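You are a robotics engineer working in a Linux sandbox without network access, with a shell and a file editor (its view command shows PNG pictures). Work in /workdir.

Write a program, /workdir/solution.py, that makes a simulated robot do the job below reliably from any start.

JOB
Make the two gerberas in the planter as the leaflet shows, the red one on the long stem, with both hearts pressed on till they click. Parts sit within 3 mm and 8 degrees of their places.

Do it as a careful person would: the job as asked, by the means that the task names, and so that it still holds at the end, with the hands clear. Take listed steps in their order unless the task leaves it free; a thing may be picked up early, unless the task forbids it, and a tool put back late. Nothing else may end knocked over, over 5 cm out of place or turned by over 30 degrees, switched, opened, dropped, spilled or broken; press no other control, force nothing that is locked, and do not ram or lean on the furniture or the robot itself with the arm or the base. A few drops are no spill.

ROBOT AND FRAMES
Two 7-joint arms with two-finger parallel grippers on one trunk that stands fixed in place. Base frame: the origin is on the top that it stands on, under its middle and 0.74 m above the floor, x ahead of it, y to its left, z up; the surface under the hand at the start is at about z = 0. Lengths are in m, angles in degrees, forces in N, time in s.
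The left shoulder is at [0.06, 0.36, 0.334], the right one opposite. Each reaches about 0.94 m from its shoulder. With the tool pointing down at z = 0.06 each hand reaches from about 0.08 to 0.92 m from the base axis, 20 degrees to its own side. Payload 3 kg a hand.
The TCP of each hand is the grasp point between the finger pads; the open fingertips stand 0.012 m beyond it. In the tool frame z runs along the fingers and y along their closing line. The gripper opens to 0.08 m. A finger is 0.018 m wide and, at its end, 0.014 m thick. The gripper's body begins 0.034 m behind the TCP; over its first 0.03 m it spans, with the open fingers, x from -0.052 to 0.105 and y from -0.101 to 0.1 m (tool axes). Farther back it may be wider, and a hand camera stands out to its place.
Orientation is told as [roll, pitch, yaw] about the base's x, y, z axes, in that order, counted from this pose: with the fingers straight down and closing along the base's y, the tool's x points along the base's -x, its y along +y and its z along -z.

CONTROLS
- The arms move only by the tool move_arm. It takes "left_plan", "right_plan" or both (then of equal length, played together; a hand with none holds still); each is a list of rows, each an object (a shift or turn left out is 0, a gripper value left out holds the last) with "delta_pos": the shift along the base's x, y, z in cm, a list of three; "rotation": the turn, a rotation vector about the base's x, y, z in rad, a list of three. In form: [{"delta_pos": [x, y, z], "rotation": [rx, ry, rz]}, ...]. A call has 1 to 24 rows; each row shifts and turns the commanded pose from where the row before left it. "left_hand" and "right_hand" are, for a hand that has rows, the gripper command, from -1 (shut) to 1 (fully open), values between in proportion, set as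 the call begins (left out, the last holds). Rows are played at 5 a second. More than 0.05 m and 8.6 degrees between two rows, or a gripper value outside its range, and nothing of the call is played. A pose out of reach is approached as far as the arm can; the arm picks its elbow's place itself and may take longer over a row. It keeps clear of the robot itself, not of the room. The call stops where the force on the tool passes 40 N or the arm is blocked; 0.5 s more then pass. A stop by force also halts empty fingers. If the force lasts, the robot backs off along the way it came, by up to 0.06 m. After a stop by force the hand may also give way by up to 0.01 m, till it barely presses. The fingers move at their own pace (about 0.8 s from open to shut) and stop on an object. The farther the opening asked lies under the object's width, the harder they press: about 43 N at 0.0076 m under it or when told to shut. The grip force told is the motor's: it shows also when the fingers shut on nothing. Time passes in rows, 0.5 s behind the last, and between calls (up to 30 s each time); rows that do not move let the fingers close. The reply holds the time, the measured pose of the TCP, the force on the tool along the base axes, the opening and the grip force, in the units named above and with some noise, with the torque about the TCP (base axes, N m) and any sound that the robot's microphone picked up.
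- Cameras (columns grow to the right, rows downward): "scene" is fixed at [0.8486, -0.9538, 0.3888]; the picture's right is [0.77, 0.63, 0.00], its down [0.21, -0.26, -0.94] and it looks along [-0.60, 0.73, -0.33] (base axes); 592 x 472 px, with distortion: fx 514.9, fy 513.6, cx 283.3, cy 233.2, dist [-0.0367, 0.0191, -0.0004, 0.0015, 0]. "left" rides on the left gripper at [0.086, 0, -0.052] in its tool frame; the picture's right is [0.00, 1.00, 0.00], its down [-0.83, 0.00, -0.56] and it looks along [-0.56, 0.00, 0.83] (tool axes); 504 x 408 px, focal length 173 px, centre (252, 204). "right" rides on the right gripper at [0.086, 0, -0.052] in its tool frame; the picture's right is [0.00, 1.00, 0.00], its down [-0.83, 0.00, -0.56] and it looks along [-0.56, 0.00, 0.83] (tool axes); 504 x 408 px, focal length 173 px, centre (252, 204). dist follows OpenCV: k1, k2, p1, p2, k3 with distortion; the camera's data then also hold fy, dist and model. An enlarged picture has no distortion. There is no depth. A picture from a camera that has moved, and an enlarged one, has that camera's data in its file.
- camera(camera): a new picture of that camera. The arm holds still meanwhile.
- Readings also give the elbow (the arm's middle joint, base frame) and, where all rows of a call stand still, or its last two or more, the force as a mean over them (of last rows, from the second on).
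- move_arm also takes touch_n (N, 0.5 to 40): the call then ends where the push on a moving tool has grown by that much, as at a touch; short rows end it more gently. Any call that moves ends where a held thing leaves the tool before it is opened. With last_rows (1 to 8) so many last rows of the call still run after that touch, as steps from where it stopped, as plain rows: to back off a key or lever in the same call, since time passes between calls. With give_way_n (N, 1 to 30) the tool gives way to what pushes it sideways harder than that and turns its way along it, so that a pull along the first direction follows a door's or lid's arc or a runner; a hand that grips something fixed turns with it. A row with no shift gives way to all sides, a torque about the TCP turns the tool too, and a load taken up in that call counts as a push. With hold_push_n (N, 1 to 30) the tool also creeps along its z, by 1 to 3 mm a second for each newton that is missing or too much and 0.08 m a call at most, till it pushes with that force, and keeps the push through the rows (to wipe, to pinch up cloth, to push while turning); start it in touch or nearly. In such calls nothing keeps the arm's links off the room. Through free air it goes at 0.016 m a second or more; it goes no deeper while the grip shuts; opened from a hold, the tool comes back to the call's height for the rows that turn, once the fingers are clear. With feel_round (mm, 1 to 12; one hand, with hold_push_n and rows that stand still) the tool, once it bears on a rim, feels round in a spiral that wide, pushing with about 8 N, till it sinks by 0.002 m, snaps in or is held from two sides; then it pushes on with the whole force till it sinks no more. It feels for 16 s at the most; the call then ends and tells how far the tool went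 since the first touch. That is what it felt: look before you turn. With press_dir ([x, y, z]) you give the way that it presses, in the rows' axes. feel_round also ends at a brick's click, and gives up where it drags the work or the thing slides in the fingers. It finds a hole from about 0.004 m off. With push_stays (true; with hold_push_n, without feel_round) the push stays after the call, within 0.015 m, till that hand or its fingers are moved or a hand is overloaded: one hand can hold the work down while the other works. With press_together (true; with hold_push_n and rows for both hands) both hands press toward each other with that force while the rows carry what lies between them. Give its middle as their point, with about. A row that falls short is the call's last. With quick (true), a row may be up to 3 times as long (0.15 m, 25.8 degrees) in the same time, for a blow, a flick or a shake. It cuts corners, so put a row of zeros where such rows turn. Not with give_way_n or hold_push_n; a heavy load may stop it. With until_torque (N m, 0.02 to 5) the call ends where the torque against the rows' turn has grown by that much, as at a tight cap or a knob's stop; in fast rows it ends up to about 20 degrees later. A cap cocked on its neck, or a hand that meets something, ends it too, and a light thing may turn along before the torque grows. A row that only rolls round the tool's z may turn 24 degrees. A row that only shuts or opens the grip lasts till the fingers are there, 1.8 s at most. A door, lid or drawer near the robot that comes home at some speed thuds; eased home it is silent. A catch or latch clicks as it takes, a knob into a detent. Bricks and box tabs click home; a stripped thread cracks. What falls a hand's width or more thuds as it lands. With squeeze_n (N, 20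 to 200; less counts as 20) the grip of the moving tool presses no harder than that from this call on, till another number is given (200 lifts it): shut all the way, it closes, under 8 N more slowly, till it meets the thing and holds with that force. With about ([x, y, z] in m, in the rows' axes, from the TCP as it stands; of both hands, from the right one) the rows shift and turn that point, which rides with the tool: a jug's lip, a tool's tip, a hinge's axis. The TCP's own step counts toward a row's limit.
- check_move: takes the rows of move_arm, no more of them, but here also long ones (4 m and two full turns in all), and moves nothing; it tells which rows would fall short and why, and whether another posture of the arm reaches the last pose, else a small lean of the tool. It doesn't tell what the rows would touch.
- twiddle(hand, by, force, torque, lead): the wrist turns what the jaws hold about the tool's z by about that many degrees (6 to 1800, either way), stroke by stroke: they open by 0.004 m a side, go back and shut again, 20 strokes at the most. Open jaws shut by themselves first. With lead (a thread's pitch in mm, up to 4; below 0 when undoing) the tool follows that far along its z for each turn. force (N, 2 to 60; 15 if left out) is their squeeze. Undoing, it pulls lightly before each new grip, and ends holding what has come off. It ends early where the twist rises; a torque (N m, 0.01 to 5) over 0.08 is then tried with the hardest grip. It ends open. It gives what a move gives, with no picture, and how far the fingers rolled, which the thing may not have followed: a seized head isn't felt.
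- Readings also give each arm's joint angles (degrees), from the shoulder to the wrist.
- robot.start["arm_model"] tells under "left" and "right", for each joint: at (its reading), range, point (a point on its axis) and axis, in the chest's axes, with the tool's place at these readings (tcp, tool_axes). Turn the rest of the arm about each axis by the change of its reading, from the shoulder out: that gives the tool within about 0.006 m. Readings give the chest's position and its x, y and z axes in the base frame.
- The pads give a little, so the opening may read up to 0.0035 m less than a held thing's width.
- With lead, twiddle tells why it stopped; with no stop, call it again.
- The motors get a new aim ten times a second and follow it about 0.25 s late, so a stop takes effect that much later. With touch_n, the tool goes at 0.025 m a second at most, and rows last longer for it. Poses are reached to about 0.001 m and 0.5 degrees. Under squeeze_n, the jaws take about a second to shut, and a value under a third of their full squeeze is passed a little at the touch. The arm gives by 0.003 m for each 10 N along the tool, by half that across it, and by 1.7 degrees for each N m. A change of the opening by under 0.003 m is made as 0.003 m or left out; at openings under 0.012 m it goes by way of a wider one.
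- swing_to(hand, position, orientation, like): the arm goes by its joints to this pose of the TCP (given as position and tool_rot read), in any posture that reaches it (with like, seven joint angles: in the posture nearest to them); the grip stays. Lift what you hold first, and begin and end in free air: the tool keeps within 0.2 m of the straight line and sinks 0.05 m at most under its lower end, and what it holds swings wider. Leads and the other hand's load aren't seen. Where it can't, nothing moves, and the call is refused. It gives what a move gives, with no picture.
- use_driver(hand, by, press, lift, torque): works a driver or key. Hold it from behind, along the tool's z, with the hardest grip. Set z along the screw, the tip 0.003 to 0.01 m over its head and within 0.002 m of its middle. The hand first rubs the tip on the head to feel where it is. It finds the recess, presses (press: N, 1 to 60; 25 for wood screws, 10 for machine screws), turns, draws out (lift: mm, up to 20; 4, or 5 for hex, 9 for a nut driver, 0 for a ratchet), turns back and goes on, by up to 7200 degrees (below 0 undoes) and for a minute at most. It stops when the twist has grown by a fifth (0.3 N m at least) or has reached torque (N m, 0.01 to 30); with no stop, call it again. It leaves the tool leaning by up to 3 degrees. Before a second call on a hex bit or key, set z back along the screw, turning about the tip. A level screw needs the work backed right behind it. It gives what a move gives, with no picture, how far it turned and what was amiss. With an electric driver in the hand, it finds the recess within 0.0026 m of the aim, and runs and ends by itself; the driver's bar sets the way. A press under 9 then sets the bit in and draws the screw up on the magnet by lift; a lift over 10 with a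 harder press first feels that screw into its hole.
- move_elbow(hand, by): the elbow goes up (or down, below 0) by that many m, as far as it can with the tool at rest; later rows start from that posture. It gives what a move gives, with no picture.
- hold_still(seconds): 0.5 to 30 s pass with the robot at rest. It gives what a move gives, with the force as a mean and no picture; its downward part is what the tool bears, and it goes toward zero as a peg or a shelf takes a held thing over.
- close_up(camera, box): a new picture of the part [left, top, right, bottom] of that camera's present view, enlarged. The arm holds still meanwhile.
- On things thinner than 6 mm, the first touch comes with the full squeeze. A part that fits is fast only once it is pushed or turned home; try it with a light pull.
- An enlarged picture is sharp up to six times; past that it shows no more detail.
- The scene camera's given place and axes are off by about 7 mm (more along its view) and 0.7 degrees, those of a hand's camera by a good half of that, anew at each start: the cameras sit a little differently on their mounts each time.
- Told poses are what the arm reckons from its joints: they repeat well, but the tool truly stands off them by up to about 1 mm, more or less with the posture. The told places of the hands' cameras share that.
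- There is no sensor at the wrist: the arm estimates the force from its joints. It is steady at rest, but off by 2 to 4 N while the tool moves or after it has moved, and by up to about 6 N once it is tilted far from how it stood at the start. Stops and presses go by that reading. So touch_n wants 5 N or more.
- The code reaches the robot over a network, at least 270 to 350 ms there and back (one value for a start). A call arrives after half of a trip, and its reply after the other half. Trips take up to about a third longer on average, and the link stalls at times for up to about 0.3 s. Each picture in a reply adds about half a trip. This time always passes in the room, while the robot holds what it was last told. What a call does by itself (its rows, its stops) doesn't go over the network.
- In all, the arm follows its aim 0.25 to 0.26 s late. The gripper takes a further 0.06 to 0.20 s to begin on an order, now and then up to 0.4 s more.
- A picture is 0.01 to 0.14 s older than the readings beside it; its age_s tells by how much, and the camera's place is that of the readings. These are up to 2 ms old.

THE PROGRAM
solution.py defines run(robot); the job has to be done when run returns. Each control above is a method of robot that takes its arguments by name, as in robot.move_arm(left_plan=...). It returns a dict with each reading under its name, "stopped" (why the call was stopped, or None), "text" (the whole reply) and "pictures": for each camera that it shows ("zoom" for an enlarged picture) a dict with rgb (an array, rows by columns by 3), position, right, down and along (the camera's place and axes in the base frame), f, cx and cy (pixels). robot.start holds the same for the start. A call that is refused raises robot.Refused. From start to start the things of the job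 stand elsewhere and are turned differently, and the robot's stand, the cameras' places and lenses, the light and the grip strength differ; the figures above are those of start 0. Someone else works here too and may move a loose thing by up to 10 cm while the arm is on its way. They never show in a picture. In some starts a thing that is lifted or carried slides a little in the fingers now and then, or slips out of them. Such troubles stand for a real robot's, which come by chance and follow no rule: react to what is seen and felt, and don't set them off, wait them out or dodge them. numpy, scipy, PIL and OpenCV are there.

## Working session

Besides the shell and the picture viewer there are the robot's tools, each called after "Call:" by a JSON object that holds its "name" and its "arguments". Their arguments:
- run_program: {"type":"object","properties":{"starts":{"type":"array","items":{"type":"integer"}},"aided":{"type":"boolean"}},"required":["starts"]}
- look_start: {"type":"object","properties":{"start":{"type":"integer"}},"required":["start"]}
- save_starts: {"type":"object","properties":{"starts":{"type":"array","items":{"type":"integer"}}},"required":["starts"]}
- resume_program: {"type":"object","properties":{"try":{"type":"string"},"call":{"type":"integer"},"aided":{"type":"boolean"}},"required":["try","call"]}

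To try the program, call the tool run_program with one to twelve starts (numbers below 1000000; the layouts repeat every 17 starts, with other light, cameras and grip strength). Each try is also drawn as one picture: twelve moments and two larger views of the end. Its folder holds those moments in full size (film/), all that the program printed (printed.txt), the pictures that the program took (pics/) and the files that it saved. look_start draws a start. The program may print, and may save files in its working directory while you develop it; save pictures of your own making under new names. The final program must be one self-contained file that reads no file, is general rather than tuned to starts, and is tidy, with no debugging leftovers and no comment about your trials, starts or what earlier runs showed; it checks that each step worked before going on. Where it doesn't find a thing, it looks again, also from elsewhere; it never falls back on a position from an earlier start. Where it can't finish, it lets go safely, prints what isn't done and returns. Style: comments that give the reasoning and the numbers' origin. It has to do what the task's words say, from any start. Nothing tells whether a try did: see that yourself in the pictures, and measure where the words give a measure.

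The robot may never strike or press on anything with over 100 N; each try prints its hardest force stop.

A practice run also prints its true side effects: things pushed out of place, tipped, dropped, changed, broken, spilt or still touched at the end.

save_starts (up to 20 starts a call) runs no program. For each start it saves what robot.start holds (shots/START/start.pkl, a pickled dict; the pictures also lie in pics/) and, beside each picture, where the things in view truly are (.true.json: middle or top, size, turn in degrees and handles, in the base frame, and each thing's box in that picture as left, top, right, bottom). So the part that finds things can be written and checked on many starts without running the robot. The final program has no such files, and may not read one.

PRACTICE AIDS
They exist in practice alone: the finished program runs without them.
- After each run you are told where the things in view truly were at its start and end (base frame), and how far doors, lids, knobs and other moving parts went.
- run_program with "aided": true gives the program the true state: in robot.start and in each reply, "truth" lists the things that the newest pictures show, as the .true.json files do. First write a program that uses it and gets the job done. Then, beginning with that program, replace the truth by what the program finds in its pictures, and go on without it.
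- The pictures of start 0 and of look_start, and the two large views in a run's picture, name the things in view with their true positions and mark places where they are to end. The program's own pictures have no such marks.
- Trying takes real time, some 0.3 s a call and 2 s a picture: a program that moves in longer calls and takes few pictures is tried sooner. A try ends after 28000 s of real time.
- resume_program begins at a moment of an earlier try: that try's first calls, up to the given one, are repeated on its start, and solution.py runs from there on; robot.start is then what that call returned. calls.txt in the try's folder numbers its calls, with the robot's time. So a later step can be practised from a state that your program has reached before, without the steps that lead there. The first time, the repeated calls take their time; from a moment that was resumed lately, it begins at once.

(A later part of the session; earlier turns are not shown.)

```bash
cd /workdir && wc -l src/*.py && ls && cat src/f_job.py
```

```text
   256 src/a_kin.py
   323 src/b_plan.py
   162 src/c_fit.py
   254 src/d_hand.py
   205 src/e_find.py
   131 src/e_find_z.py
   874 src/f_job.py
  2205 total
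build.py
data.py
dd.py
dev_aided.py
dev_drop.py
dev_guard.py
dev_head.py
dev_inject.py
dev_log.py
dev_probe.py
dev_run.py
dev_slide.py
dev_slip.py
dev_t5.py
dev_truth.py
dev_turn.py
dev_x.py
dump.py
e1.py
e2.py
e3.py
e9.py
ed.py
f1.py
f2.py
f3.py
f4.py
g0.png
g1.png
g1.py
g2.png
g2.py
guardS.pkl
h1.py
lay.py
lg.py
lib.py
m1.png
m10.pkl
m2.png
mm.py
mock.py
mont.py
o1.txt
o2.txt
p1.py
p2.py
p3.py
p4.py
p5.py
p6.py
p7.py
pics
plot.py
pole.py
q1.py
q2.py
q3.py
q4.py
q5.py
q6.py
q7.py
q8.py
q9.py
r1.py
r2.py
r3.py
rect.py
runs
s1.py
s2.py
s3.py
s4.py
shots
solution.py
src
src_bak1
src_bak2
src_bak3
src_bak4
start0
sv.py
t1.py
t2.py
t3.py
t4.py
t5.py
top.py
trk.py
truth.py
u1.py
u2.py
v1.py
w1.py
w2.py
w3.py
w4.py
w5.py
w6.py
w7.py
w8.py
w9.py
x1.py
x2.py
x3.py


# ---------------------------------------------------------------- routes

# held: where the part is to lie in the tool's axes. direct: whether it can then go straight to its flower.
Grasp = namedtuple("Grasp", "worth hand held direct")

PLACING_PITCHES = (0, 0.25, 0.5)            # a lowered camera would see the held part too flat
FETCHING_PITCHES = PLACING_PITCHES + (-0.18, -0.35, 0.68, 0.85)     # beyond these the hand meets the table

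# A part that lies askew, or up on the planter, can also be taken with the tool leaning more.
LEANS = FETCHING_PITCHES + (-0.5, -0.65, -0.8, -0.95, 1.05, 1.25)
SHAFT_PITCHES = (-1.57, -1.75, -1.35, -2.05, -1.05, 1.57, 1.75, 1.35)       # for a lying stem, the best first


def camera_side(axes):
    return np.cross(UP, axes[..., 1])


def wrong_way(held):
    """Whether a part is held so that no pitch of the tool sets it on its foot."""
    return abs(upright_pitch(held)) > (1 if held.kind in STEMS else np.pi / 2)


def pick_route(part, held, under=()):
    """First look, way in and grip; and a second look from where the camera is nearly above the part."""
    camera = np.linalg.norm(np.cross(CAMERA - held.point, held.axis))
    opening = min(held.width + 0.014 + 2 * abs(held.point[1]), JAWS)

    def places(axes):
        grip = part.point - axes @ held.point
        away = part.axis if part.kind in STEMS and part.axis[2] > 0.7 else -axes[..., 2]
        if held.width < JAWS:
            return [grip + distance * away for distance in (0.1, 0.06, 0.03, 0)]
        # The jaws come down where the ring is narrower than they are, and slide on to it.
        off = grip - part.point
        off = 0.014 * unit(off - part.axis * dot(off, part.axis)[..., None])
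        return [grip + off + distance * away for distance in (0.1, 0.05, 0)] + [grip]

    def aside(axes):
        return places(axes)[-1] + 0.04 * UP - (camera - 0.025) * camera_side(axes)

    def near_edge(axes):
        return part.point - min(part.kind.height - 0.002, 0.02) * UP + part.kind.width / 2 * camera_side(axes)

    # However the part lies, the hand has to come from above and keep its fingertips off the table.
    axes = tipped(part.axis) @ tool_axes(YAWS, upright_pitch(held))
    tips = places(axes)[-1][:, 2] + 0.012 * axes[:, 2, 2] - abs(axes[:, 2, :2]) @ [0.009, opening / 2 + 0.014]
    # The part may lie close to others without harm, as it only rises from among them.
    load = [(x, y, z, radius - 0.02) for x, y, z, radius in held.balls() if part.kind not in STEMS]
    scene = dict(load=load, skip=[part, *under], opening=opening)
    return Route(axes[(axes[:, 2, 2] < -0.3) & (tips > 0.001)], places, scene, *((aside, near_edge) if part.stands() else ()))


def laying_route(held, spot):
    """The way down to a spot of the table, with the part as nearly upright as may be; or else lying flat."""
    pitch = upright_pitch(held)
    if held.kind in STEMS or wrong_way(held):
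        pitch -= np.sign(pitch) * (np.pi / 2 if held.kind in STEMS else np.pi)
    pitch = np.clip(pitch, min(FETCHING_PITCHES), max(FETCHING_PITCHES))
    up = tool_axes(0, pitch)[2]
    lowest = min(held.point @ up, held.foot() @ up - held.kind.radius * np.linalg.norm(np.cross(held.axis, up)))

    def places(axes):
        return [spot - level(axes @ held.middle()) + (height - lowest) * UP for height in (0.08, 0.01, 0)]

    return Route(tool_axes(YAWS, pitch), places, dict(load=held.balls(), opening=min(held.width + 0.014, JAWS)))


def passing_route(part, held, distances):
    """The way of either hand to a part that is passed from one to the other in free air."""
    def places(axes):
        return [part.point - axes @ held.point - distance * axes[..., 2] for distance in distances]

    return Route(tipped(part.axis) @ tool_axes(YAWS[::6], upright_pitch(held)), places, dict(opening=JAWS))


def place_route(held, mouth, depth, skip):
    """First look, way down and seat for a held part whose foot goes in at the mouth; and a second look."""
    camera = CAMERA - held.foot()
    above, beside = camera @ held.axis, np.linalg.norm(np.cross(camera, held.axis))

    def past_the_part(axes, height, least):
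        back = ((held.kind.radius + 0.012) * (height + above) - beside * height) / above
        return mouth - axes @ held.foot() + height * UP - max(back, least) * camera_side(axes)

    def places(axes):
        first = past_the_part(axes, 0.04 if held.kind in STEMS else 0.09, 0)
        return [first] + [mouth - axes @ held.foot() + height * UP for height in (0.06, 0.01, -depth)]

    def aside(axes):
        return past_the_part(axes, 0.03, beside - 0.025)

    scene = dict(load=held.balls(), skip=skip, opening=held.kind.width + 0.012)
    return Route(tool_axes(YAWS, upright_pitch(held)), places, scene, aside)


def ease(room, hand, route):
    """The gap with which a hand can follow a route; beyond 2 cm it makes no difference."""
    return min(max([way.gap for way in postures(room, hand, route)], default=-1), 0.02)


# ---------------------------------------------------------------- the two arms at the table

class Bench:
    """Getting about, and knowing where things are."""

    def __init__(self, robot):
        readings = {key: value for key, value in robot.start.items() if key.startswith(("left_", "right_"))}
        left, right = self.hands = [Hand(robot, name, readings) for name in ("left", "right")]
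        left.other, right.other = right, left
        self.room = Room()
        self.flowers = ([], [])     # the parts fitted, from the stem up: yellow flower, red flower
        self.sockets = None
        self.table = None           # an outline within which there surely is table
        self.resting = set()
        self.charts = []            # the last views from above
        self.lost_at = None         # where the working hand was when something last went missing

    def loose(self, kind=None):
        fitted = self.flowers[0] + self.flowers[1]
        return [part for part in self.room.parts if part not in fitted and kind in (None, part.kind)]

    def wanted(self, kind):
        """How many parts of a kind must be lying about."""
        used = self.flowers[0] + self.flowers[1] + [hand.held for hand in self.hands if hand.held]
        return sum(step.count(kind) for step in STEPS) - sum(part.kind is kind for part in used)

    def follow(self, hand, goals):
        """Swing to the first of some postures to which there is a free way; where the arm strays from it, find a new one."""
        for goal in goals:
            for _ in range(6):
                way = joint_path(self.room, hand, goal, load=hand.load())
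                if way is None:
                    break
                self.resting.discard(hand)
                if hand.swing(way):
                    return True
        return False

    def withdraw(self, hand):
        """Leave the other arm room to turn."""
        if hand not in self.resting and in_its_sweep(hand, hand.q):
            q = high_stations(hand.arm, [hand.q[6]])
            q = q[~in_its_sweep(hand, q) & (gaps(self.room, hand, q, load=hand.load(), other_q=hand.other.q) > AMPLE)]
            self.follow(hand, q[np.argsort(np.linalg.norm(q - hand.q, axis=1))][:3])

    def rest(self, hand, keep_clear):
        """Have an arm wait where it leaves the other one these postures."""
        best = max([gap for _, gap in rest_postures(self.room, hand, keep_clear)[:1]], default=0)
        if hand not in self.resting or arms_apart(hand, hand.q, keep_clear).min() < min(best, 0.045) - 0.005:
            self.withdraw(hand.other)
            if self.follow(hand, [q for q, _ in rest_postures(self.room, hand, keep_clear)[:4]]):
                self.resting.add(hand)
        return hand in self.resting

    def travel(self, hand, q):
        """Bring a hand to the first of some postures, with the other arm out of the way of them all."""
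        for _ in range(2):
            if self.rest(hand.other, q) and self.follow(hand, q[:1]):
                return
            self.rest(hand, hand.other.q[None])
        raise Trouble(f"no free way for the {hand.name} arm")

    def approach(self, hand, route):
        """Go to a route's first place in the best posture. Returns the tool's axes."""
        for _ in range(6):
            way = next(iter(postures(self.room, hand, route)), None)
            if way is None:
                break
            hand.bound_for = route.places(way.axes)[-1], way.axes
            try:
                self.travel(hand, way.q)
                if hand.can_go(*route.places(way.axes)[1:]):
                    return way.axes
            except Slipped:
                raise
            except Trouble as trouble:
                print(trouble)
            hand.shun()
        raise Trouble(f"the {hand.name} hand has no room there")

    # ------------------------------------------------------------ looking round

    def survey(self):
        """Find the leaflet, which tells where the wall is; then all the rest; then set the cameras up."""
        views = {hand: [hand.seen_through(hand.lens)] for hand in self.hands}
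        pairs = []
        for spin, lift in ((0, 0.1), (1.0, 0.08), (-2.0, -0.08)):
            for hand in self.hands:
                if spin:
                    hand.go(hand.tcp, turn(2, spin) @ hand.axes, wary=True)
                    views[hand].append(hand.look())
                hand.go(hand.tcp + lift * (UP + 0.5 * unit(level(hand.arm.shoulder - hand.tcp))))
                views[hand].append(hand.look())
                pairs.append(views[hand][-2:])
            self.room.leaflet = find_leaflet(pairs)
            if self.room.leaflet:
                break
        else:
            raise Trouble("the leaflet was not found")
        # Until the things are found, keep above the tallest of them.
        self.room.floor = LONG_STEM.height + 0.02
        for _ in range(3):
            overviews = self.take_stock()
            self.room.floor = 0.0
            for hand in [hand for hand in self.hands if not hand.calibrated]:
                try:
                    self.calibrate(hand)
                except Trouble as trouble:
                    print(trouble)
                # Once its camera is set up, the pictures that a hand has taken place everything to about 2 mm.
                for view in views[hand] + [view for seer, view in overviews if seer is hand]:
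                    view.eye, view.axes = hand.seated(view.eye, view.axes)
            if all(hand.calibrated for hand in self.hands):
                break
        self.room.leaflet = find_leaflet(pairs + [(views[hand][-1], view) for hand, view in overviews]) or self.room.leaflet
        self.sockets = self.room.planter = self.room.block = None
        self.read([view for _, view in overviews], [Part(part.kind, part.point, sure=False) for part in self.loose()])
        if self.sockets is None:
            self.take_stock()
        # Nothing has fallen yet, so every part faces up.
        for part in self.room.parts:
            part.sure = True
        middle, back, half = self.room.leaflet
        self.table = cv2.convexHull(np.float32([place[:2] for place in (
            [part.point for part in self.room.parts] + [hand.arm.shoulder for hand in self.hands]
            + [middle + side * half * np.cross(UP, back) for side in (-1, 1)])]))

    def take_stock(self):
        """Look down from high above, from more and more places until nothing is missing."""
        self.lost_at = min((hand.tcp for hand in self.hands), key=lambda tcp: tcp[2])
        places, overviews, before = GRID[::10, ::10].reshape(-1, 3), [], self.loose()
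        places = places[work_area(self.room, places) & (places[:, 0] > 0) & (abs(places[:, 1]) < 0.65)]
        for inward in (0.7, 0.1, 1.3):
            for hand in self.hands:
                self.withdraw(hand)
            free = [hand for hand in self.hands if not hand.held]
            for hand in free:
                goals = [held_high(-np.sign(hand.arm.shoulder[1]) * (inward + more)) for more in (0, 0.2, -0.2, 0.5, -0.5)]
                if self.follow(hand, [q for q in goals if gaps(self.room, hand, q, other_q=hand.other.q) > AMPLE]):
                    self.resting.add(hand)
            overviews += [(hand, hand.look_closely(places)) for hand in free if hand in self.resting]
            if overviews and self.read([view for _, view in overviews], before):
                break
        if self.sockets is None:
            raise Trouble("the planter was not found")
        return overviews

    def read(self, views, before):
        """Take the places of all things from some views, given the parts that lay about before. Tells whether all were found."""
        room, before = self.room, list(before)
        self.charts = charts = [Chart(view, room) for view in views]
        complete = self.find_planter(charts)
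        if self.sockets is None:
            return False
        room.parts = self.flowers[0] + self.flowers[1]
        for chart in charts:
            chart.cover(box_corners(room.planter, PLANTER + [0.008, 0.008, 0]))
        block = find_box(charts, "wood", 0.02, BLOCK[:2], room.block)
        if block:
            room.block = (block[0] + BLOCK[2] * UP, block[1])
            room.parts += find_stems(charts, room.block, [kind for kind in STEMS if self.wanted(kind)])
            for chart in charts:
                chart.cover(box_corners(room.block, BLOCK + [0.008, 0.008, 0]))
        if self.table is not None:
            # A part is moved by 0.1 m at most, or falls near the hand; what shows farther off is something else.
            near = np.any([apart(GRID, self.lost_at) < FALL] + [apart(GRID, old.point) < 0.16 for old in before], axis=0)
            for chart in charts:
                chart.free &= near
        # Large rings come before small ones, for which a half hidden one could be taken.
        for kind in KINDS[2:]:
            for chart in charts:
                for part in room.parts:
                    chart.cover(part.corners())
< truncated lines 390-690 >
...    raise Lost(f"there was nothing under the {kind.name}")
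        hand.askew = True
        raise Trouble(f"the {kind.name} stopped {1000 * short:.0f} mm short of its seat")

    def press_home(self, hand, mouth):
        """Press the held heart down, in steps of some 7 N, until it clicks. That takes under 20 N."""
        start = hand.force[2]
        while not hand.clicked() and hand.force[2] - start < 26 and hand.strain[2] > -0.02:
            if hand.push(level(mouth - hand.carried().foot()) - 0.004 * UP, 15) and not hand.strain.any():
                break
        hand.rise(0.0005)

    def thread(self, hand, flower, route):
        """Carry the held part to its flower and put it on its seat."""
        kind, fitted = hand.held.kind, self.flowers[flower]
        mouth, depth, _ = self.destination(kind, flower, self.room)
        axes = self.approach(hand, route)
        if kind in STEMS:
            mouth = self.sockets[flower] = self.measure(hand, route, axes, SOCKET_OUTLINE, mouth, "socket")
        else:
            mouth = fitted[0].point = self.measure(hand, route, axes, pin_outline(len(fitted) - 1), mouth, "stem's tip")
        hand.go(mouth + 0.03 * UP - axes @ hand.held.foot(), axes)
        hand.remeasure()
        if abs(upright_pitch(hand.held) - np.arcsin(axes[2, 0])) > np.radians(2):
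            raise Trouble(f"the {kind.name} has swung in the fingers")
        self.lower(hand, mouth, depth)
        if kind is HEART:
            self.press_home(hand, mouth)
        # The stem has 1 degree of play in its socket and stays as it is left, so it is set upright again.
        hand.go(hand.tcp + level(mouth - hand.carried().foot()))

    def sits(self, hand, part, flower):
        """Whether the camera shows a part as the topmost of its flower, rather than the one below it."""
        fitted = self.flowers[flower]
        tip, view = (fitted + [part])[0].point, hand.look_at(part.point, 0.035)
        outline, point = (HEART_OUTLINE, part.point) if part.kind is HEART else (pin_outline(len(fitted)), tip)
        without = pin_outline(len(fitted) - 1).sight(view, tip, UP, 0.005)[1] if fitted else 0
        return outline.sight(view, point, UP, 0.005)[1] > max(without, 0.3)

    def place(self, hand, flower, route):
        """Fit the held part, and see that it sits. One that slips out over its flower may well drop on to its seat."""
        kind, pitch, opening = hand.held.kind, upright_pitch(hand.held), route.scene["opening"]
        hand.sounds, slipped = "", False
        try:
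            self.thread(hand, flower, route)
        except Slipped as slip:
            if apart(hand.tcp, self.sockets[flower]) > 0.1:
                raise
            print(slip)
            slipped = True
        hand.let_go(opening)
        hand.rise(0.09)
        mouth, depth, skip = self.destination(kind, flower, self.room)
        part = Part(kind, mouth + (kind.height - depth) * UP)
        if slipped:
            self.approach(hand, place_route(as_gripped(kind, pitch), mouth, depth, skip))
        if not self.sits(hand, part, flower):
            raise Slipped(f"the {kind.name} is not on its seat")
        self.flowers[flower].append(part)
        self.room.parts.append(part)
        if kind is HEART and not hand.clicked():
            self.undone.append(f"no click was heard from the {COLOURS[flower]} flower's heart")
            self.press_again(hand, part, mouth, as_gripped(kind, pitch))
            if hand.clicked():
                self.undone.pop()

    def press_again(self, hand, heart, mouth, held):
        """Grip a heart that lies on its stem, from straight above, and press it home."""
        grip = heart.point + 0.003 * UP - hand.axes @ held.point
        hand.go(grip + 0.04 * UP)
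        try:
            hand.go(grip, wary=True)
            hand.grip(0)
            if hand.holds(HEART.width):
                hand.held = held
                self.press_home(hand, mouth)
        finally:
            hand.let_go(HEART.width + 0.012)
            hand.rise(0.09)

    def free_spot(self, hand):
        """A bare place on the table that this hand reaches, and from which its part can go straight to its flower."""
        room, kind = self.in_bloom(), hand.held.kind
        flower = next(k for k in (0, 1) if kind in [step[k] for step in STEPS[len(self.flowers[k]):]])
        room.parts += self.loose(SHORT_STEM) + self.loose(LONG_STEM)
        grid = GRID[::17, ::17].reshape(-1, 3)
        grid = grid[[cv2.pointPolygonTest(self.table, (x, y), True) > 0.02 for x, y, _ in grid]]
        free = np.minimum.reduce([room.distance(grid + 0.01 * UP)] + [to_plinth(grid, h.arm.shoulder) for h in self.hands])
        target = self.destination(kind, flower, room)
        placer = max(self.hands, key=lambda h: ease(room, h, place_route(as_gripped(kind, 0), *target)) + 0.002 * (h is hand))
        # Room of more than 8 cm is no better; then the nearer place wins, unless the arms have to fold up tight there.
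        worth = (np.minimum(free - kind.radius, 0.08) - 0.05 * (apart(grid, hand.tcp) + apart(grid, target[0]))
                 + 0.3 * np.minimum(grid[:, 0], 0.22))
        best, spot = SCANT, None
        for i in np.argsort(-worth):
            if best < 0.02 and free[i] > kind.radius + 0.015:
                gap = ease(room, placer, pick_route(Part(kind, grid[i] + kind.height * UP), as_gripped(kind, 0)))
                if gap > best:
                    gap = min(gap, ease(self.room, hand, laying_route(hand.held, grid[i])))
                if gap > best:
                    best, spot = gap, grid[i]
        if spot is None:
            raise Trouble(f"no place to lay the {kind.name} down")
        return spot

    def lay_down(self, hand):
        """Put the held part on a free spot of the table."""
        kind, route = hand.held.kind, laying_route(hand.held, self.free_spot(hand))
        axes = self.approach(hand, route)
        first, near, _ = route.places(axes)
        hand.go(near, axes, wary=True)
        hand.push(-0.015 * UP, 6)
        hand.go(hand.tcp)
        part = hand.carried()
        if kind not in STEMS:
            part = Part(kind, level(part.middle()) + kind.height * UP)
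        part.sure = kind not in STEMS and hand.carried().axis[2] > 0.98
        self.room.parts.append(part)
        hand.let_go(route.scene["opening"])
        hand.go(first)

    def meeting(self, giver, held):
        """Postures for the two hands, facing each other with their fingers crosswise, to pass a part; or None."""
        taker, best, found = giver.other, 0.012, None
        toward = unit(taker.arm.shoulder - giver.arm.shoulder)
        for x, z in ((0.4, 0.45), (0.3, 0.6), (0.3, 0.42), (0.42, 0.6), (0.22, 0.7), (0.33, 0.75), (0.2, 0.55)):
            for lean in ((0, 0, 0), (0, 0, 0.7), (0.6, 0, 0), (-0.6, 0, 0), (0, 0, -0.5), (0, 0, 1.7), (0, 0, -1.7)):
                part = Part(held.kind, (x, 0, z), unit(toward + lean))
                ours, theirs = (postures(self.room, hand, passing_route(part, grip, distances))
                                for hand, grip, distances in ((giver, giver.held, [0]), (taker, held, [0.1, 0.05, 0])))
                pairs = [(one, two) for one in ours for two in theirs
                         if abs(one.axes[:, 1] @ two.axes[:, 1]) < 0.1 or held.kind in STEMS]
                for one, two in sorted(pairs, key=lambda pair: -pair[0].worth - pair[1].worth)[:40]:
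                    balls = [hand.arm.balls(q) for hand, q in ((giver, one.q), (taker, two.q[-1:]))]
                    between = between_balls(*[x for middles, radii, link in balls for x in (middles[0, link < 7], radii[link < 7])])
                    gap = min(one.gap, two.gap, between.min())
                    if gap > best:
                        best, found = gap, (one, two)
                if best > 0.025:
                    return found
        return found

    def hand_over(self, giver):
        """Pass a part that is held the wrong way up to the other hand, which takes it from its top. Tells whether it could."""
        taker, kind = giver.other, giver.held.kind
        # The two arms' reckonings differ by up to 2 mm as well. A giver that leans by over 40 degrees is in the way.
        held = by_the_hub(kind, 0)
        ways = self.meeting(giver, held) if kind in STEMS or abs(upright_pitch(giver.held)) > 2.4 else None
        if ways is None:
            return False
        taker.grip(kind.width + 0.014)
        self.travel(giver, ways[0].q)
        axes = ways[1].axes
        giver.go(giver.arm.frames(ways[0].q[0])[6][0], ways[0].axes)
        if not self.follow(taker, ways[1].q[:1]):
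            raise Trouble(f"no free way for the {taker.name} arm")
        grip = giver.carried().point - axes @ held.point
        try:
            taker.go(grip - 0.025 * axes[:, 2], axes)
            taker.go(grip, wary=True)
            taker.grip(0)
            if not taker.holds(kind.width):
                raise Trouble(f"the {taker.name} hand missed the {kind.name}")
            giver.let_go(min(giver.held.width + 0.02, JAWS))
            taker.held, taker.askew = held, True
        finally:
            if not taker.held:
                taker.grip(kind.width + 0.014)
            taker.go(grip - (0.14 if kind in STEMS else 0.1) * axes[:, 2])
        return True

    def put_back(self, hand):
        """Stand the held stem in its hole in the block again."""
        kind = hand.held.kind
        route = place_route(hand.held, self.holes[kind], BLOCK[2], [self.room.block])
        axes = self.approach(hand, route)
        hand.go(route.places(axes)[-2], axes, wary=True)
        hand.push(-(BLOCK[2] + 0.013) * UP, 6)
        hand.go(hand.tcp)
        self.room.parts.append(Part(kind, level(hand.carried().point) + kind.height * UP))
        hand.let_go(route.scene["opening"])
        hand.rise(0.09)

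    def set_aside(self, hand):
        """Be rid of a part that can't be fitted as it is held, so that it can be taken anew."""
        held = hand.held
        if wrong_way(held) and self.hand_over(hand):
            if held.kind in STEMS:
                hand.other.remeasure()
            else:
                self.lay_down(hand.other)
        elif held.kind in STEMS and not wrong_way(held):
            self.put_back(hand)
        else:
            self.lay_down(hand)

    def awkward(self):
        """A part that has to be moved before the work goes on, and a grasp for it; or None."""
        # A fallen part may lie on others, so it comes first.
        for part in sorted(self.loose(), key=lambda part: -part.middle()[2]):
            if not part.stands():
                grasp = self.choose_fallen(part)
                if grasp.worth > -0.1:
                    return part, grasp
        # Before the first stem is set, so do those that the standing flowers would make hard to get at.
        for part in self.loose() if not self.flowers[0] else ():
            if part.kind not in STEMS and part.stands():
                later = self.choose(self.in_bloom(), part).worth
                if later < 0.008:
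                    grasp = self.choose(self.room, part)
                    if grasp.worth > max(later + 0.004, -0.01):
                        return part, grasp
        return None

    def advance(self, kind, flower):
        """One move towards fitting the next part of a flower."""
        hand = next((hand for hand in self.hands if hand.held), None)
        if hand is None:
            self.account_for_parts()
            options = [(part, self.choose(self.room, part, flower)) for part in self.loose(kind) if part.stands()]
            part, grasp = self.awkward() or max(options, key=lambda option: option[1].worth + 0.1 * option[1].direct, default=(None, None))
            if part is None:
                raise Impasse(f"the {kind.name} lies where no hand can take it")
            self.pick(part, grasp)
            hand = grasp.hand
            if not grasp.direct:
                return self.set_aside(hand)
        if hand.held.kind is kind and (kind in STEMS or not hand.askew) and (-0.3 if kind in STEMS else -0.1) < upright_pitch(hand.held) < 0.8:
            route = place_route(hand.held, *self.destination(kind, flower, self.room))
            if ease(self.room, hand, route) > 0:
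                return self.place(hand, flower, route)
        self.set_aside(hand)

    def fit(self, kind, flower):
        """Keep at a step until it is done, looking round anew whenever something has got lost."""
        before, lost, troubles = len(self.flowers[flower]), False, []
        for _ in range(25):
            try:
                if lost:
                    self.take_stock()
                lost = False
                self.advance(kind, flower)
            except Trouble as trouble:
                print(trouble)
                troubles.append(type(trouble))
                lost = lost or isinstance(trouble, Lost)
                # A slip is no fault of the posture.
                for hand in self.hands if not isinstance(trouble, Slipped) else ():
                    hand.shun()
            if len(self.flowers[flower]) > before:
                for hand in self.hands:
                    hand.shunned, hand.bound_for = [], None
                return
            if len(troubles) == 12 or troubles.count(Impasse) == 3:
                break
        raise Trouble(f"the {kind.name} could not be fitted")

    def work(self):
        self.survey()
        for step in STEPS:
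            for flower, kind in enumerate(step):
                self.fit(kind, flower)

    def leave(self):
        """Put down what is still held, and raise both arms clear of the work."""
        for hand in sorted(self.hands, key=lambda hand: not hand.held):
            try:
                if hand.held:
                    hand.shunned = []
                    self.set_aside(hand)
            except Trouble as trouble:
                print(trouble)
            try:
                if hand.held:
                    # With no better place, it is let go straight below, where it first touches.
                    hand.push(-hand.carried().foot()[2] * UP, 6)
                    hand.go(hand.tcp)
                    hand.let_go(0.05)
                    hand.rise(0.06)
                if self.room.leaflet:
                    self.rest(hand, hand.other.q[None])
            except Trouble as trouble:
                print(trouble)

    def report(self):
        missing = [f"the {COLOURS[flower]} flower lacks its " + ", ".join(step[flower].name for step in STEPS[len(parts):])
                   for flower, parts in enumerate(self.flowers) if len(parts) < len(STEPS)]
        print("Not done: " + "; ".join(missing + self.undone) if missing + self.undone else "Both gerberas are made.")


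def run(robot):
    job = Job(robot)
    try:
        job.work()
    except Trouble as trouble:
        print(trouble)
    finally:
        job.leave()
        job.report()
```

```bash
cd /workdir && sed -n 255,565p src/f_job.py
```

```text
        if self.sockets is None:
            return False
        room.parts = self.flowers[0] + self.flowers[1]
        for chart in charts:
            chart.cover(box_corners(room.planter, PLANTER + [0.008, 0.008, 0]))
        block = find_box(charts, "wood", 0.02, BLOCK[:2], room.block)
        if block:
            room.block = (block[0] + BLOCK[2] * UP, block[1])
            room.parts += find_stems(charts, room.block, [kind for kind in STEMS if self.wanted(kind)])
            for chart in charts:
                chart.cover(box_corners(room.block, BLOCK + [0.008, 0.008, 0]))
        if self.table is not None:
            # A part is moved by 0.1 m at most, or falls near the hand; what shows farther off is something else.
            near = np.any([apart(GRID, self.lost_at) < FALL] + [apart(GRID, old.point) < 0.16 for old in before], axis=0)
            for chart in charts:
                chart.free &= near
        # Large rings come before small ones, for which a half hidden one could be taken.
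        for kind in KINDS[2:]:
            for chart in charts:
                for part in room.parts:
                    chart.cover(part.corners())
            room.parts += find_discs(charts, kind, self.wanted(kind))
        complete = complete and room.block is not None and all(len(self.loose(kind)) == self.wanted(kind) for kind in KINDS)
        # From above, a ring that is upside down looks the same; what was known of it holds only if it has not moved.
        for part in self.loose():
            same = [old for old in before if old.kind is part.kind and old.sure and apart(old.middle(), part.middle()) < 0.006]
            part.sure = part.kind in STEMS
            if same:
                room.parts[room.parts.index(part)] = same[0]
                before.remove(same[0])
        for old in before:
            if len(self.loose(old.kind)) < self.wanted(old.kind):
                room.parts.append(Part(old.kind, old.point, old.axis, sure=False))
        return complete

    def find_planter(self, charts):
        """Place the sockets and the flowers in them: by the felt, or by the large rings once these hide it."""
        heads = [(flower[2], find_discs(charts, flower[2].kind, 1, flower[2].foot()[2]))
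                 for flower in self.flowers if len(flower) > 2]
        if heads:
            shifts = [level(found[0].point - ring.point) for ring, found in heads if found]
            if not shifts:
                return False
            sockets = [self.sockets[0] + shifts[0], self.sockets[1] + shifts[-1]]
        else:
            box = find_box(charts, "green", PLANTER[2], FELT, self.room.planter)
            if box is None:
                return False
            # The planter is the same from both sides; seen from the robot, the red flower is to be on the left.
            to_red = np.cross(UP, box[0]) if self.sockets is None else self.sockets[1] - self.sockets[0]
            half = SOCKET_PITCH / 2 * heading(box[1]) * np.sign(heading(box[1]) @ to_red)
            sockets = [box[0] + side * half + PLANTER[2] * UP for side in (-1, 1)]
        # What has been measured from close by is better than this, unless the planter has moved.
        if self.sockets is None or apart(np.array(sockets), self.sockets).max() > 0.008:
            for socket, flower in zip(sockets, self.flowers):
                for part in flower:
                    part.point = level(socket) + part.point[2] * UP
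            x, y, _ = sockets[1] - sockets[0]
            self.sockets, self.room.planter = sockets, (np.mean(sockets, axis=0), np.arctan2(y, x))
        return True

    def calibrate(self, hand):
        """Find how the camera sits on the hand (off by some 4 mm and 0.4 degrees), from views of a hub.

        Turning the wrist shows the shift; views from several places with the same turn show the tilt."""
        def stations(ring, lift):
            return lambda axes: [ring.point + axes @ np.array(offset) + lift * UP for offset in (
                (0, 0, -0.23), (0.05, 0.06, -0.15), (0, 0, -0.07), (-0.07, 0, -0.07), (-0.04, -0.06, -0.15))]

        # Any hub will do that faces up: on the table, or else on a flower.
        rings = [part for part in self.room.parts if part.kind not in STEMS + (HEART,)
                 and not any(part in flower[:-1] for flower in self.flowers)]
        options = [(way.worth - 0.15 * lift - 0.05 * (ring not in self.loose()), way, ring, lift)
                   for ring in rings for lift in (0, 0.05, 0.11)
                   for way in postures(self.room, hand, Route(tool_axes(YAWS), stations(ring, lift), dict(opening=0.08)))[:1]]
        if not options:
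            raise Trouble(f"no ring for setting up the {hand.name} camera")
        _, way, ring, lift = max(options, key=lambda option: option[0])
        hand.shunned.append(hand.arm.frames(way.q[-1])[6])
        rolls = np.tile(way.q[0], (24, 1))
        rolls[:, 6] = np.linspace(hand.arm.low[6] + 0.1, hand.arm.high[6] - 0.1, 24)
        rolls = rolls[gaps(self.room, hand, rolls, opening=0.08) > 0.02]
        rolls = [rolls[np.argmax(np.cos(rolls[:, 6] - way.q[0, 6] - by))] for by in (2.1, -2.1) if len(rolls)]
        sightings = []
        for k, q in enumerate(rolls + list(way.q)):
            if k <= len(rolls):
                self.travel(hand, np.vstack([q, way.q]))
            else:
                hand.go(hand.arm.frames(q)[6][0])
            view = hand.look_at(ring.point, 0.04)
            ray, match = HUB_OUTLINE.sight(view, ring.point, UP, 0.025)
            if match < 0.4:
                raise Lost(f"the {ring.kind.name} is not where it was")
            sightings.append((view.eye, view.axes, ray @ view.axes))

        def misses(x):
            seat = Rotation.from_rotvec(x[3:6]).as_matrix()
            return np.ravel([np.cross(axes @ seat @ ray, x[6:] - eye - axes @ x[:3]) for eye, axes, ray in sightings])

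        # The scales are the doubts: of a sighting, of the seat as the robot's data give it, of the arm's height.
        fit = least_squares(lambda x: np.r_[misses(x) / 0.0002, x[:3] / 0.003, x[3:6] / 0.005, (x[8] - ring.point[2]) / 0.0005],
                            np.r_[np.zeros(6), ring.point], x_scale=0.001)
        if abs(misses(fit.x)).max() > 0.0007:
            raise Lost(f"the views for setting up the {hand.name} camera disagree")
        hand.mount, hand.calibrated, hand.shunned = fit.x[:6], True, []

    def measure(self, hand, route, axes, outline, point, name):
        """Where a thing is, from the route's first look and, if there is room, from the second."""
        aside = route.aside(axes)
        q, free = hand.arm.track(hand.q, np.linspace(hand.tcp, aside, 4) - hand.tcp)
        clear = free.min() > PLAY and gaps(self.room, hand, q, other_q=hand.other.q, low=True, **route.scene).min() > 0.008
        eyes, rays, height = [], [], point[2]
        for reach in (0.015, 0.004):
            view = hand.look_at(point, reach + 0.025)
            ray, match = outline.sight(view, point, UP, reach)
            if match < 0.35:
                raise Lost(f"the {name} is not where it was")
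            eyes, rays = eyes + [view.eye], rays + [ray]
            point, miss = meeting_point(eyes, rays, height, 0.0007)
            if len(rays) == 2 or not clear or not hand.can_go(aside):
                break
            hand.go(aside, wary=True)
        if miss > 0.0008:
            raise Lost(f"two views of the {name} disagree")
        return point

    def viewpoints(self, hand, place):
        """Three postures from which the camera sees a place plainly and from well apart, and what they are worth."""
        def station(out, above):
            return Route(tool_axes(YAWS[::3]), lambda axes: [place + axes @ ([out, 0, -above] - CAMERA)], dict(opening=JAWS))

        ways = [way for offset in ((0.13, 0.25), (0.2, 0.22), (0.15, 0.35), (0.03, 0.33))
                for way in postures(self.room, hand, station(*offset))]
        if not ways:
            return 0, []
        eyes = np.array([hand.arm.frames(way.q[0])[6][0] + way.axes @ CAMERA for way in ways])
        patch = place + 0.005 * UP + 0.015 * circle(5)
        lines = patch[:, None] + (eyes[:, None] - patch)[:, :, None] * np.linspace(0.02, 0.7, 50)[:, None]
        plain = (self.room.distance(lines).min(-1) > 0.002).mean(-1)
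        worth, sights, chosen = 1 + plain + 15 * np.array([way.worth for way in ways]), unit(eyes - place), []
        for _ in range(3):
            best = worth.argmax()
            chosen.append((worth[best], ways[best].q))
            worth = worth * np.minimum(np.linalg.norm(sights - sights[best], axis=1) / 0.7, 1)
        return sum(worth for worth, _ in chosen), [q for _, q in chosen]

    def look_round(self, place, reach):
        """Enlarged views of all within reach of a place, from three sides."""
        (_, stations), hand = max(((self.viewpoints(hand, place), hand) for hand in self.hands),
                                  key=lambda option: option[0][0] + 0.1 * (option[1] not in self.resting) + option[1].calibrated)
        views = []
        hand.grip(JAWS)
        for q in sorted(stations, key=lambda q: q[0, 6]):
            try:
                self.travel(hand, q)
                views.append(hand.look_at(place, reach))
            except Trouble as trouble:
                print(trouble)
        return views

    def examine(self, kind, place):
        """Find how a part lies near a place, if it is there; one that shows off the middle or faintly gets a second look."""
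        for reach in (0.05, 0.015):
            views = self.look_round(place, reach + max(kind.radius, kind.height / 2))
            if len(views) < 2:
                return
            score, part = Search(views, kind, self.room).best(place, reach)
            if score < 0.9:
                return
            if score > 1.3 and apart(part.middle(), place) < 0.03:
                break
            place = part.middle()
        # Green on green, a part on the felt has only its edges and its pattern to show.
        if score > (0.9 if kind.colour == "green" and self.room.ground(place) == PLANTER[2] else 1.15):
            self.room.parts.append(part)

    def account_for_parts(self):
        """Look closely at the parts that have moved, and for those that are missing."""
        for part in self.loose():
            if not part.sure:
                self.room.parts.remove(part)
                self.examine(part.kind, part.middle())
        for kind in KINDS:
            if len(self.loose(kind)) < self.wanted(kind):
                for place in hiding_places(self.charts, kind, self.room, self.lost_at):
                    if len(self.loose(kind)) < self.wanted(kind):
                        self.examine(kind, place)
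            if len(self.loose(kind)) < self.wanted(kind):
                raise Impasse(f"the {kind.name} was not found")


# ---------------------------------------------------------------- the job

class Job(Bench):
    """Taking the parts and fitting them."""

    def __init__(self, robot):
        super().__init__(robot)
        self.holes = {}             # where each stem stood in the block
        self.undone = []

    def destination(self, kind, flower, room):
        """Where a part's foot goes in, how deep, and what it is meant to touch there."""
        if kind in STEMS:
            return self.sockets[flower], SOCKET_DEPTH, [room.planter]
        tip = self.sockets[flower] + (STEMS[flower].height - SOCKET_DEPTH) * UP
        rings = [step[flower] for step in STEPS].index(kind) - 1
        own = [part for part in room.parts if apart(part.point, tip) < 0.01]
        if self.flowers[flower]:
            tip = self.flowers[flower][0].point
        return tip, PIN - rings * SEPAL.height, own

    def in_bloom(self):
        """The room as it will be with both flowers standing."""
        room = Room()
        room.leaflet, room.planter, room.block = self.room.leaflet, self.room.planter, self.room.block
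        room.parts = [part for part in self.loose() if part.kind not in STEMS]
        for socket, stem in zip(self.sockets, STEMS):
            tip = socket + (stem.height - SOCKET_DEPTH) * UP
            room.parts += [Part(stem, tip), Part(LARGE_RED, tip - 0.019 * UP), Part(SMALL_RED, tip - 0.008 * UP)]
        return room

    def supports(self, part):
        """The planter or the block, if a part lies on top of it."""
        return [box for box in (self.room.planter, self.room.block) if box and part.middle()[2] > box[0][2]
                and part.kind not in STEMS and abs(part.axis[2]) > 0.97]

    def choose(self, room, part, flower=None):
        """The best grasp: one with which the part goes straight to its flower, else one to fetch it to a better place."""
        direct, fetch, placing = [], [], []
        for shift in (0, 0.021, -0.021):
            for pitch in FETCHING_PITCHES:
                for hand in self.hands:
                    # An upright tool grips best, and a hand that is at work already saves a change of arms.
                    cost = 0.008 * abs(pitch) + 0.15 * abs(shift) + 0.0005 * (hand in self.resting)
                    held = as_gripped(part.kind, pitch, shift)
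                    taking = ease(room, hand, pick_route(part, held))
                    fetch.append(Grasp(taking - cost, hand, held, False))
                    if flower is not None and pitch in PLACING_PITCHES and not shift:
                        fitting = ease(room, hand, place_route(held, *self.destination(part.kind, flower, room)))
                        direct.append(Grasp(min(taking, fitting) - cost, hand, held, True))
                        placing.append(fitting - cost)
                if max(grasp.worth for grasp in direct or fetch) > 0.018 - 0.008 * abs(pitch):
                    break
            if part.kind in STEMS or max(grasp.worth for grasp in fetch) > 0.012:
                break
        best, fetch = (max(grasps, key=lambda grasp: grasp.worth) for grasps in (direct or fetch, fetch))
        return best if part.kind in STEMS or best.worth > min(fetch.worth, max(placing, default=1)) - 0.005 else fetch

    def choose_fallen(self, part):
        """The best grasp for a part that lies anyhow. The less the tool leans, the surer its grip;
        and a part that is taken from its top needn't be turned over."""
        kind = part.kind
        if kind not in STEMS:
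            grips = [(0.003 * abs(lean) + cost, grip(kind, lean)) for lean in LEANS for cost, grip in ((0, by_the_hub), (0.002, upside_down))]
        else:
            grips = [(0.0003 * rank, by_the_shaft(kind, pitch)) for rank, pitch in enumerate(SHAFT_PITCHES)]
            grips += [(0.003 * abs(pitch), as_gripped(kind, pitch)) for pitch in FETCHING_PITCHES if part.axis[2] > 0.7]
        return max((Grasp(min(ease(self.room, hand, pick_route(part, held, self.supports(part))), 0.01) - cost, hand, held, False)
                    for cost, held in grips for hand in self.hands), key=lambda grasp: grasp.worth)

    def pick(self, part, grasp):
        hand, kind, route = grasp.hand, part.kind, pick_route(part, grasp.held, self.supports(part))
        if not hand.calibrated:
            self.calibrate(hand)
        hand.grip(route.scene["opening"])
        axes = self.approach(hand, route)
        # A fallen part has just been measured from three sides, and is taken as it was found.
        if part.stands():
            part.point = self.measure(hand, route, axes, outline_of(kind), part.point, kind.name)
        first, _, near, grip = route.places(axes)
        try:
            hand.go(near, axes, wary=True)
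            hand.go(grip, wary=True)
            hand.settle(grip)
            self.close_on(hand, part, grasp.held.width)
        except Trouble as trouble:
            part.sure = False
            hand.grip(route.scene["opening"])
            hand.go(hand.tcp + first - grip)
            raise Lost(str(trouble)) from None
        self.room.parts.remove(part)
        if kind in STEMS and part.stands():
            self.holes[kind] = level(part.point) + BLOCK[2] * UP
        hand.go(first)
        if kind in STEMS and not wrong_way(hand.held):
            hand.remeasure()

    @staticmethod
    def close_on(hand, part, width):
        """Close the fingers on a part, watching how it shifts. Where that can't be seen, it counts as held askew."""
        held = Part(part.kind, (part.point - hand.tcp) @ hand.axes, part.axis @ hand.axes)
        before = hand.sighted(held, held.axis) if part.stands() else None
        hand.grip(0)
        if hand.opening < 0.75 * width - 0.002:
            raise Trouble(f"the fingers missed the {part.kind.name}")
        # Seen this flat, an outline's small errors count for more; they drop out of the part's later shifts.
        hand.bias = held.point - (before or held).point
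        held.point[1], held.width = 0, hand.opening
        after = before and np.linalg.norm(hand.bias) < 0.004 and hand.holds(width) and hand.sighted(held, held.axis)
        if after:
            held.point = after.point + hand.bias
        hand.held, hand.askew = held, not after

    def lower(self, hand, mouth, depth):
        """Thread the held part and bring it to bear on its seat."""
        kind, foot = hand.held.kind, hand.held.foot()
        # The chamfers catch it from 1.9 mm off; where it lands on the rim, a step to each side is tried.
        for along, beside in ((0, 0), (0.002, 0), (-0.002, 0), (0, 0.002), (0, -0.002)):
            hand.settle(mouth + 0.003 * UP + along * camera_side(hand.axes) + beside * hand.axes[:, 1], foot)
            # Heights are known to about 2 mm, and the arm gives by 2 mm under a few newtons.
```

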